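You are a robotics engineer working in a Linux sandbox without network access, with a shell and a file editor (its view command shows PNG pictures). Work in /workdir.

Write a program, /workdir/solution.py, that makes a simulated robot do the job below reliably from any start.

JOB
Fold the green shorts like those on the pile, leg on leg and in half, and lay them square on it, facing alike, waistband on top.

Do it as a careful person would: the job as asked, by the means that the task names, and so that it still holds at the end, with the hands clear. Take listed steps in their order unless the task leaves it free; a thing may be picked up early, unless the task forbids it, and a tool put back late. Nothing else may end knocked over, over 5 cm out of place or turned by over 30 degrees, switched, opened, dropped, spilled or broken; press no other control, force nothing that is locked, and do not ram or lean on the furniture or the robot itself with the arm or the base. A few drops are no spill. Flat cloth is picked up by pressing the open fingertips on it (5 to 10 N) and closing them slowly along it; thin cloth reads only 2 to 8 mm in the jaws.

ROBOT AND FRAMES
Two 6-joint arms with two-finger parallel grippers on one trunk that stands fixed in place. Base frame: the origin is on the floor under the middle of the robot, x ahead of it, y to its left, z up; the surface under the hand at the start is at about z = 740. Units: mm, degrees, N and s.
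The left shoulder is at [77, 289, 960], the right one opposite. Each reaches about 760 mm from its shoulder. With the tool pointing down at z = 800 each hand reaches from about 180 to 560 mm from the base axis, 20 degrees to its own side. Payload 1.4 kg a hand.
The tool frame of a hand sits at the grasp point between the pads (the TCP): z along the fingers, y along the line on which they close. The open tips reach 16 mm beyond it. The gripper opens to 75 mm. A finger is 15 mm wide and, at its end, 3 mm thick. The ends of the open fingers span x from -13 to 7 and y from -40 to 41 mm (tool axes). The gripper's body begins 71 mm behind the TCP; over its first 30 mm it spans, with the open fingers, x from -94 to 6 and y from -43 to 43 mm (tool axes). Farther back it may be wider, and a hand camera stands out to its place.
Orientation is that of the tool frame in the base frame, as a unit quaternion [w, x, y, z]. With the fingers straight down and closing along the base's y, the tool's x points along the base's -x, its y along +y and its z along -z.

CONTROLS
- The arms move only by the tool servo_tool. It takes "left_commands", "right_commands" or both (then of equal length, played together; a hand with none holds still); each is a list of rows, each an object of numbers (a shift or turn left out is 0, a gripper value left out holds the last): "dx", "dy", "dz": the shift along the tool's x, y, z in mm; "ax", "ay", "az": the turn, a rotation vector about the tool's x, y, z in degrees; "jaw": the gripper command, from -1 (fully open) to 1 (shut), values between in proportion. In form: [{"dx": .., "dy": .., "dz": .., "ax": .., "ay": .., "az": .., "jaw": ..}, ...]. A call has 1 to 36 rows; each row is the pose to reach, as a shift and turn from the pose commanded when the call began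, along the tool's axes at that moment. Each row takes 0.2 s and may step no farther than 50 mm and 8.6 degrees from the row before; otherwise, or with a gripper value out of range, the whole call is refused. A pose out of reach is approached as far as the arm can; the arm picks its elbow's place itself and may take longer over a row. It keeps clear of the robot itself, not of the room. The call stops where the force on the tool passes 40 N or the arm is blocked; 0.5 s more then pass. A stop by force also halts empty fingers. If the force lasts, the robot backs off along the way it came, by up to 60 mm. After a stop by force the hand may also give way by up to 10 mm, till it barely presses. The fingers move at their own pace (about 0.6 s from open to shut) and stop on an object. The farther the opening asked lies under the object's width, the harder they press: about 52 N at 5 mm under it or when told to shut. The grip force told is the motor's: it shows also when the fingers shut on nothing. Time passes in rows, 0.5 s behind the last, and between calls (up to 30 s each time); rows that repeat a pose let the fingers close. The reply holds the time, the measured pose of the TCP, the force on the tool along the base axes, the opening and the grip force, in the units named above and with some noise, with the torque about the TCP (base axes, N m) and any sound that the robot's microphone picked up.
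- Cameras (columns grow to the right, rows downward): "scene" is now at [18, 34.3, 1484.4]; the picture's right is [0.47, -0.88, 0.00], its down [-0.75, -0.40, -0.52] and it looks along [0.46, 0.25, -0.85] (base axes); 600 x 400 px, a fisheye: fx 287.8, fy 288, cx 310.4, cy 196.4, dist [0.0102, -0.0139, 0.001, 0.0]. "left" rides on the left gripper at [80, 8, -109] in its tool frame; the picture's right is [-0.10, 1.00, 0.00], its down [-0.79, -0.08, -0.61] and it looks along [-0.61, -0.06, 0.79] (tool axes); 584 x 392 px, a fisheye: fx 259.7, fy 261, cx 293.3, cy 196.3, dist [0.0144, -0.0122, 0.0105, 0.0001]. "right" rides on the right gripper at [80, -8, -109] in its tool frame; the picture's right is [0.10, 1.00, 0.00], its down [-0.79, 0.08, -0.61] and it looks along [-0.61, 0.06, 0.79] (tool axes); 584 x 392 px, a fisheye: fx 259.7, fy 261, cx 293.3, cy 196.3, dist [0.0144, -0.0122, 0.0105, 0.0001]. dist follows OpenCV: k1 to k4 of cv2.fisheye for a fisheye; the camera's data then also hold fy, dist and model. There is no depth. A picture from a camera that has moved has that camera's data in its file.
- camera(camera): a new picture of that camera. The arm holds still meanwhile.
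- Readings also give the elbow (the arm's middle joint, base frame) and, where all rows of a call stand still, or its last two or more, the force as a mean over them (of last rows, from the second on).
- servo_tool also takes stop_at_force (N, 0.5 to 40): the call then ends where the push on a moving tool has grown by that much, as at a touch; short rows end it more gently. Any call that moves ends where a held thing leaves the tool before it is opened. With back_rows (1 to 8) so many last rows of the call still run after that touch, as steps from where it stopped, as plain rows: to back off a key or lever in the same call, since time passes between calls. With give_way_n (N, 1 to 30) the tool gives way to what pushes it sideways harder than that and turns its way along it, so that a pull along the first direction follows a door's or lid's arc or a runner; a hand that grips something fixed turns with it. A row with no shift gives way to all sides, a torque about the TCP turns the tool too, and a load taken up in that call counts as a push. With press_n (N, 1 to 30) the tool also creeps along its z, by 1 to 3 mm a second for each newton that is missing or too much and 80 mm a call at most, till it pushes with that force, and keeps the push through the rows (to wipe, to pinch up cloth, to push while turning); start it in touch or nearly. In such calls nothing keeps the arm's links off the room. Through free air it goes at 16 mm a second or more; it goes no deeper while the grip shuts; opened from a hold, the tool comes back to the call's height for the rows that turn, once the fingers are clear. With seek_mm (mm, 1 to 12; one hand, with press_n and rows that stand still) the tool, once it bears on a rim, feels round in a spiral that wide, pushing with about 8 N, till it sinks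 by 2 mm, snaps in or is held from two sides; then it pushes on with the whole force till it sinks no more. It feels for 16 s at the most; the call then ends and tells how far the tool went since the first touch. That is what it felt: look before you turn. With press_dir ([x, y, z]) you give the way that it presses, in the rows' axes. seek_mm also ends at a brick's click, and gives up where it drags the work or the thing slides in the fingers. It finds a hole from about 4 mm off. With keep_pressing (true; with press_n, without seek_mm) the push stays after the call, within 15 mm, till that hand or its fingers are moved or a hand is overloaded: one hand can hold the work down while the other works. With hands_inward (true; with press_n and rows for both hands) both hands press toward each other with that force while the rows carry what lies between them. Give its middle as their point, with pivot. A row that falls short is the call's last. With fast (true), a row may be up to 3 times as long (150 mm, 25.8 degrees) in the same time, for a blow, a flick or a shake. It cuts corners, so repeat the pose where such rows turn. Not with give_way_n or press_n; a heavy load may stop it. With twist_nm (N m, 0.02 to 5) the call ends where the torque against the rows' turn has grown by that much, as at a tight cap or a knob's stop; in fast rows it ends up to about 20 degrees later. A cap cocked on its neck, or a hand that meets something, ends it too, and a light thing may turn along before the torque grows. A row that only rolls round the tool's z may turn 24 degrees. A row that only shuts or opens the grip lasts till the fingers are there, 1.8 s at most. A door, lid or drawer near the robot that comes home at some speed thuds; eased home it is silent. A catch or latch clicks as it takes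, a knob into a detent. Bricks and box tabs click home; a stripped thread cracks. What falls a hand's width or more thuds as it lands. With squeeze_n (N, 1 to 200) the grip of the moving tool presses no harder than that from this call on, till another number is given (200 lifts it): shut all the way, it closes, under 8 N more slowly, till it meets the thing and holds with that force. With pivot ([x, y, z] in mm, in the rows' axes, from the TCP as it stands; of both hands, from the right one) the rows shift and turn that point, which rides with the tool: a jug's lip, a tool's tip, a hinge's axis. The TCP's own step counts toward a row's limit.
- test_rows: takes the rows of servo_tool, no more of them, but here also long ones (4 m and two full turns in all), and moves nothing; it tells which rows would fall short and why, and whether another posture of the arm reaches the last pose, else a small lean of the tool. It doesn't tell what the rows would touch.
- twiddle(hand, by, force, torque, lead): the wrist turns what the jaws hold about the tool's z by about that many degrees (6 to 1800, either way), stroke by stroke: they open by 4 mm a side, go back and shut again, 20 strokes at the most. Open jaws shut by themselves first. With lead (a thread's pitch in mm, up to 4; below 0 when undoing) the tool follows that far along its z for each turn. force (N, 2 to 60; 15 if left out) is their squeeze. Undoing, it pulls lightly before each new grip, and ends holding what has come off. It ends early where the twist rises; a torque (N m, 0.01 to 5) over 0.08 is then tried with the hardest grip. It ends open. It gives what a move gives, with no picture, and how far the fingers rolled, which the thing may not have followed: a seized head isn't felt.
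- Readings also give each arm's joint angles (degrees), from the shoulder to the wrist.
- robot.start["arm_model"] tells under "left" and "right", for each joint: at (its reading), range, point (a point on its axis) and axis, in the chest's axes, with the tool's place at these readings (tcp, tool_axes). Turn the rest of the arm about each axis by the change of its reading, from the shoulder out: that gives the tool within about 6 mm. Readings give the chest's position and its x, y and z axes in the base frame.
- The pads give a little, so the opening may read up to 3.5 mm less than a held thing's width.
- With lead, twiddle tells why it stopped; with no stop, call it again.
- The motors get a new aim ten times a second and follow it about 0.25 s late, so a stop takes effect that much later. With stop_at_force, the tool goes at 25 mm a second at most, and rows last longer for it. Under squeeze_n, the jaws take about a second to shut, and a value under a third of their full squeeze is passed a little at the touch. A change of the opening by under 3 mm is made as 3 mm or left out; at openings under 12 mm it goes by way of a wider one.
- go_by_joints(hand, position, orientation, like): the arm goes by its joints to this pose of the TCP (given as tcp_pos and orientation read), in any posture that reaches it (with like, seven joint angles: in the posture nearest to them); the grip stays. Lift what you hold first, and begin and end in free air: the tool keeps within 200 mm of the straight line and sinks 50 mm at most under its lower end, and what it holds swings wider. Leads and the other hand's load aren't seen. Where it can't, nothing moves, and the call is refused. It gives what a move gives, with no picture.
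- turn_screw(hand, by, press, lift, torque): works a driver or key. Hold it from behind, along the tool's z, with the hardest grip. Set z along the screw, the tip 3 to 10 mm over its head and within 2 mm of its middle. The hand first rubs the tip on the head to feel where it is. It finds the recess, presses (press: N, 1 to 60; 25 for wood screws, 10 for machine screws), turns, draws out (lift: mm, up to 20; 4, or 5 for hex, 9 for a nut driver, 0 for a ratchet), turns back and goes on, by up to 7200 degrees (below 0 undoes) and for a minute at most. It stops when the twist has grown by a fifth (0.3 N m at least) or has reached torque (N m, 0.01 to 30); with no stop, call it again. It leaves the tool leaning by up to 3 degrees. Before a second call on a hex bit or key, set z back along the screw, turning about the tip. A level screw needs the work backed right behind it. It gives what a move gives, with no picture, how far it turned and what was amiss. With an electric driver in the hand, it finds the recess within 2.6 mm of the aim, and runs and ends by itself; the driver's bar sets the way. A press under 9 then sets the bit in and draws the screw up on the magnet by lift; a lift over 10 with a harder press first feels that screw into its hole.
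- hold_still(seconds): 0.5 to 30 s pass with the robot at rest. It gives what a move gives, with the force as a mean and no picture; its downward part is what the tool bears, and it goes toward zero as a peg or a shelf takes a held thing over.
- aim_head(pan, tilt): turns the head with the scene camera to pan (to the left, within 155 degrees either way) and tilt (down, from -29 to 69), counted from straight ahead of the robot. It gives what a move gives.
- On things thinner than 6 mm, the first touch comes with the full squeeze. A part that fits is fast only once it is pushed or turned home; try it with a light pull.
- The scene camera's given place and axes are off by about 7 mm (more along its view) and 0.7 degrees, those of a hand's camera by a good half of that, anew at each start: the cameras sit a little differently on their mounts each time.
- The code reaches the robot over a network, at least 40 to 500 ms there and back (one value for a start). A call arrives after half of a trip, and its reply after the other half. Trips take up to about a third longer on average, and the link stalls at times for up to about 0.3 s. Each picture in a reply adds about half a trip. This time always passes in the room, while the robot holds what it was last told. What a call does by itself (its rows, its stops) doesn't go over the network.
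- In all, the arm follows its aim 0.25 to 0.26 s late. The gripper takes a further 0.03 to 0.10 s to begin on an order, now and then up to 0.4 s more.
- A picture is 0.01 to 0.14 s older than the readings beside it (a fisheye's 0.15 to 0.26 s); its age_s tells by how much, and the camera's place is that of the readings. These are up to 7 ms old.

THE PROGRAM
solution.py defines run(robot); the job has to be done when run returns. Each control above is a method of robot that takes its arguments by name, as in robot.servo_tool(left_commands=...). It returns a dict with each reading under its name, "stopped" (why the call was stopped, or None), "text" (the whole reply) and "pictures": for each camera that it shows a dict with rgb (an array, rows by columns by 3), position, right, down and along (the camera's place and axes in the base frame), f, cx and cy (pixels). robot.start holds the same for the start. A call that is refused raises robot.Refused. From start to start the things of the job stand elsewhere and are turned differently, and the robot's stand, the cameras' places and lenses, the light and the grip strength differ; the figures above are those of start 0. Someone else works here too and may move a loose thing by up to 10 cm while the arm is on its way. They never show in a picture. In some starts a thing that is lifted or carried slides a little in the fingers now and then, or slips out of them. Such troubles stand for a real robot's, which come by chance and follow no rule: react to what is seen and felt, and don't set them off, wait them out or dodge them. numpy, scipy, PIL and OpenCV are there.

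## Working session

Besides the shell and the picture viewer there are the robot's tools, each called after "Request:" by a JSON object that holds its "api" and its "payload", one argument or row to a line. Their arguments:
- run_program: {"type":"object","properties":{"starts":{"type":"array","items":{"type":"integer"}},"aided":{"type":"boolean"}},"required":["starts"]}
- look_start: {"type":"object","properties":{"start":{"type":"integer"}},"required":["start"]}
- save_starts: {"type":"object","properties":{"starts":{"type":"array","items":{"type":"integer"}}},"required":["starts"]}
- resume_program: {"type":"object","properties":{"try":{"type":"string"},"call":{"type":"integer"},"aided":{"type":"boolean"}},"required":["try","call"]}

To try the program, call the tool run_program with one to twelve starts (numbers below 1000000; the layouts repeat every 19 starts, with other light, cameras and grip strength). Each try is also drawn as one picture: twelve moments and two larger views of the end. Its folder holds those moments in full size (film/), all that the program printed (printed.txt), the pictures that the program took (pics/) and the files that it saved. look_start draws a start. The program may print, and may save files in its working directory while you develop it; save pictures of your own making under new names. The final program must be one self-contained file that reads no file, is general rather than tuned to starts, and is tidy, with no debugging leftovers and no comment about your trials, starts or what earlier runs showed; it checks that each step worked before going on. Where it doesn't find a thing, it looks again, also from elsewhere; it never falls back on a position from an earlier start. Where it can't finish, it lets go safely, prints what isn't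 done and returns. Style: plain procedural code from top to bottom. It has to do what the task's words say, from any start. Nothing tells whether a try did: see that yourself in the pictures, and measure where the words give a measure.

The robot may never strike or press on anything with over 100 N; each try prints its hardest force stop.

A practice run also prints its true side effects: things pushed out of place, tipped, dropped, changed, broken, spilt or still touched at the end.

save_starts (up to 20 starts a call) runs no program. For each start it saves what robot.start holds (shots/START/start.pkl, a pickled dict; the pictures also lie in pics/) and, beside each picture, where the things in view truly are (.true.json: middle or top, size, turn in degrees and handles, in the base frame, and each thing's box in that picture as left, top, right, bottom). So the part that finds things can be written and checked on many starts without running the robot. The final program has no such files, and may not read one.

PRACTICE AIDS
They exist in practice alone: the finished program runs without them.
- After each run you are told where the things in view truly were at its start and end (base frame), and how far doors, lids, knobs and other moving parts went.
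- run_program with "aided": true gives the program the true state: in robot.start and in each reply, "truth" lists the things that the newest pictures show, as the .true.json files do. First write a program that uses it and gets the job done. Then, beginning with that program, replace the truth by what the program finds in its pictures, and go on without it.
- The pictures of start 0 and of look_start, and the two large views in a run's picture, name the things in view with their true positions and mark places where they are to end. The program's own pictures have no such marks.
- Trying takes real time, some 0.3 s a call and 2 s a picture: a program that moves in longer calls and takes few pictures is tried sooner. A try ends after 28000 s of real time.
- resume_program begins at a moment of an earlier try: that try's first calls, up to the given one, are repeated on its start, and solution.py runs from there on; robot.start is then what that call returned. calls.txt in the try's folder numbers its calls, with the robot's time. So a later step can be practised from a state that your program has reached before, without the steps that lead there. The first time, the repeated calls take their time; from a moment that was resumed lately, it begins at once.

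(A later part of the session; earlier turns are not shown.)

```bash
cd /workdir; ls -d --time-style=full-iso -l $(find . -maxdepth 2 -type d \( -name '098_*' -o -name '097_*' \)) | awk '{print $7,$9}' | tail -24; diff /tmp/solution_097.py /tmp/solution_098.py | head -50; nproc
```

```text
10:29:54.876917076 ./runs/097_start249
10:29:46.228916712 ./runs/097_start266
10:30:54.616919596 ./runs/097_start267
10:29:24.516915796 ./runs/097_start268
10:32:11.444922836 ./runs/097_start269
10:32:19.792923189 ./runs/097_start270
10:31:44.944921719 ./runs/097_start271
10:31:57.072922230 ./runs/097_start272
10:32:16.560923052 ./runs/097_start273
10:33:07.932925219 ./runs/097_start274
10:34:06.468927688 ./runs/097_start275
10:28:17.556912971 ./runs/097_start276
11:19:45.869043231 ./runs/098_start249
11:22:49.017050956 ./runs/098_start277
11:20:24.525044862 ./runs/098_start278
11:18:03.421038910 ./runs/098_start279
11:19:13.541041868 ./runs/098_start280
11:18:49.713040863 ./runs/098_start281
11:21:12.957046905 ./runs/098_start282
11:17:01.085036281 ./runs/098_start283
11:16:55.797036058 ./runs/098_start284
11:18:22.213039703 ./runs/098_start287
11:19:51.129043453 ./runs/098_start291
2diff: /tmp/solution_097.py: No such file or directory
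```

```bash
cd /workdir; cp /tmp/probe_solution.py solution.py
```

```text
(no output)
```

Request:
{"api": "resume_program", "payload": {
  "try": "098_start279",
  "call": 88
}}

```text
start 279: the program ran to its end; ended at 203 s after 17 calls; force stops 0; side effects: porch shorts is still touched; picture: runs/099_start279/film.png
truly, at the start (base frame, mm): green shorts middle [456.0, 137.0, 743.0], its own corners (two of the hem, then the upper outer ends) [[204.0, 443.0, 746.0], [233.0, -190.0, 746.0], [706.0, -50.0, 747.0], [688.0, 342.0, 751.0]], the middle of its top edge [698.0, 148.0, 742.0], 100% lying open; folded beige shorts middle [364.0, -491.0, 764.0], turned -112.0 degrees; folded blue shorts middle [370.0, -477.0, 748.0], turned -115.0 degrees
truly, at the end (base frame, mm): green shorts middle [383.0, 8.0, 755.0], its own corners (two of the hem, then the upper outer ends) [[427.0, 24.0, 741.0], [439.0, -214.0, 742.0], [544.0, -22.0, 757.0], [534.0, 66.0, 743.0]], the middle of its top edge [480.0, 144.0, 769.0], 33% lying open; folded blue shorts middle [370.0, -477.0, 748.0], turned -115.0 degrees; folded beige shorts middle [364.0, -491.0, 764.0], turned -112.0 degrees
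pinched 7.0 3.2 [435.  86. 747.] [1.2, 0.7, 2.6]
True
again 8.1 4.3 [432.  85. 744.] [2.8, 2.0, 0.6]
lifted 6.5 4.3 [ 635.  -69. 1030.] [4.0, 2.3, 1.3]
laid 75.1 4.3 [ 328. -170.  774.] [-0.1, -0.4, 0.0]
```

```bash
cd /workdir; cp /tmp/solution_098.py solution.py; d=$(ls -dt runs/* | head -1); echo $d; cat $d/printed.txt; ls $d/pics | tail; grep -n "def holds" -A4 solution.py; grep -n "pinch(" solution.py
```

```text
runs/099_start279
pinched 7.0 3.2 [435.  86. 747.] [1.2, 0.7, 2.6]
True
again 8.1 4.3 [432.  85. 744.] [2.8, 2.0, 0.6]
lifted 6.5 4.3 [ 635.  -69. 1030.] [4.0, 2.3, 1.3]
laid 75.1 4.3 [ 328. -170.  774.] [-0.1, -0.4, 0.0]
127_scene.json
127_scene.png
133_scene.json
133_scene.png
397:def holds(hand):
398-    """Whether there is cloth between the shut fingers."""
399-    return 1.5 < state["reading"][hand + "_width"] < 25
400-
401-
533:def pinch(poses, opening, miss_of, within):
667:    if not pinch({"left": pose}, 40, lambda hand: (seam() or 0) * unit(heading + 90), 3):
728:    if not pinch({"left": pose}, 44, lambda hand: -own((spot, heading), read(hand)[0])[1] * unit(heading + 90), 4):
829:    if not pinch(poses, 70, miss, 4.5):
```

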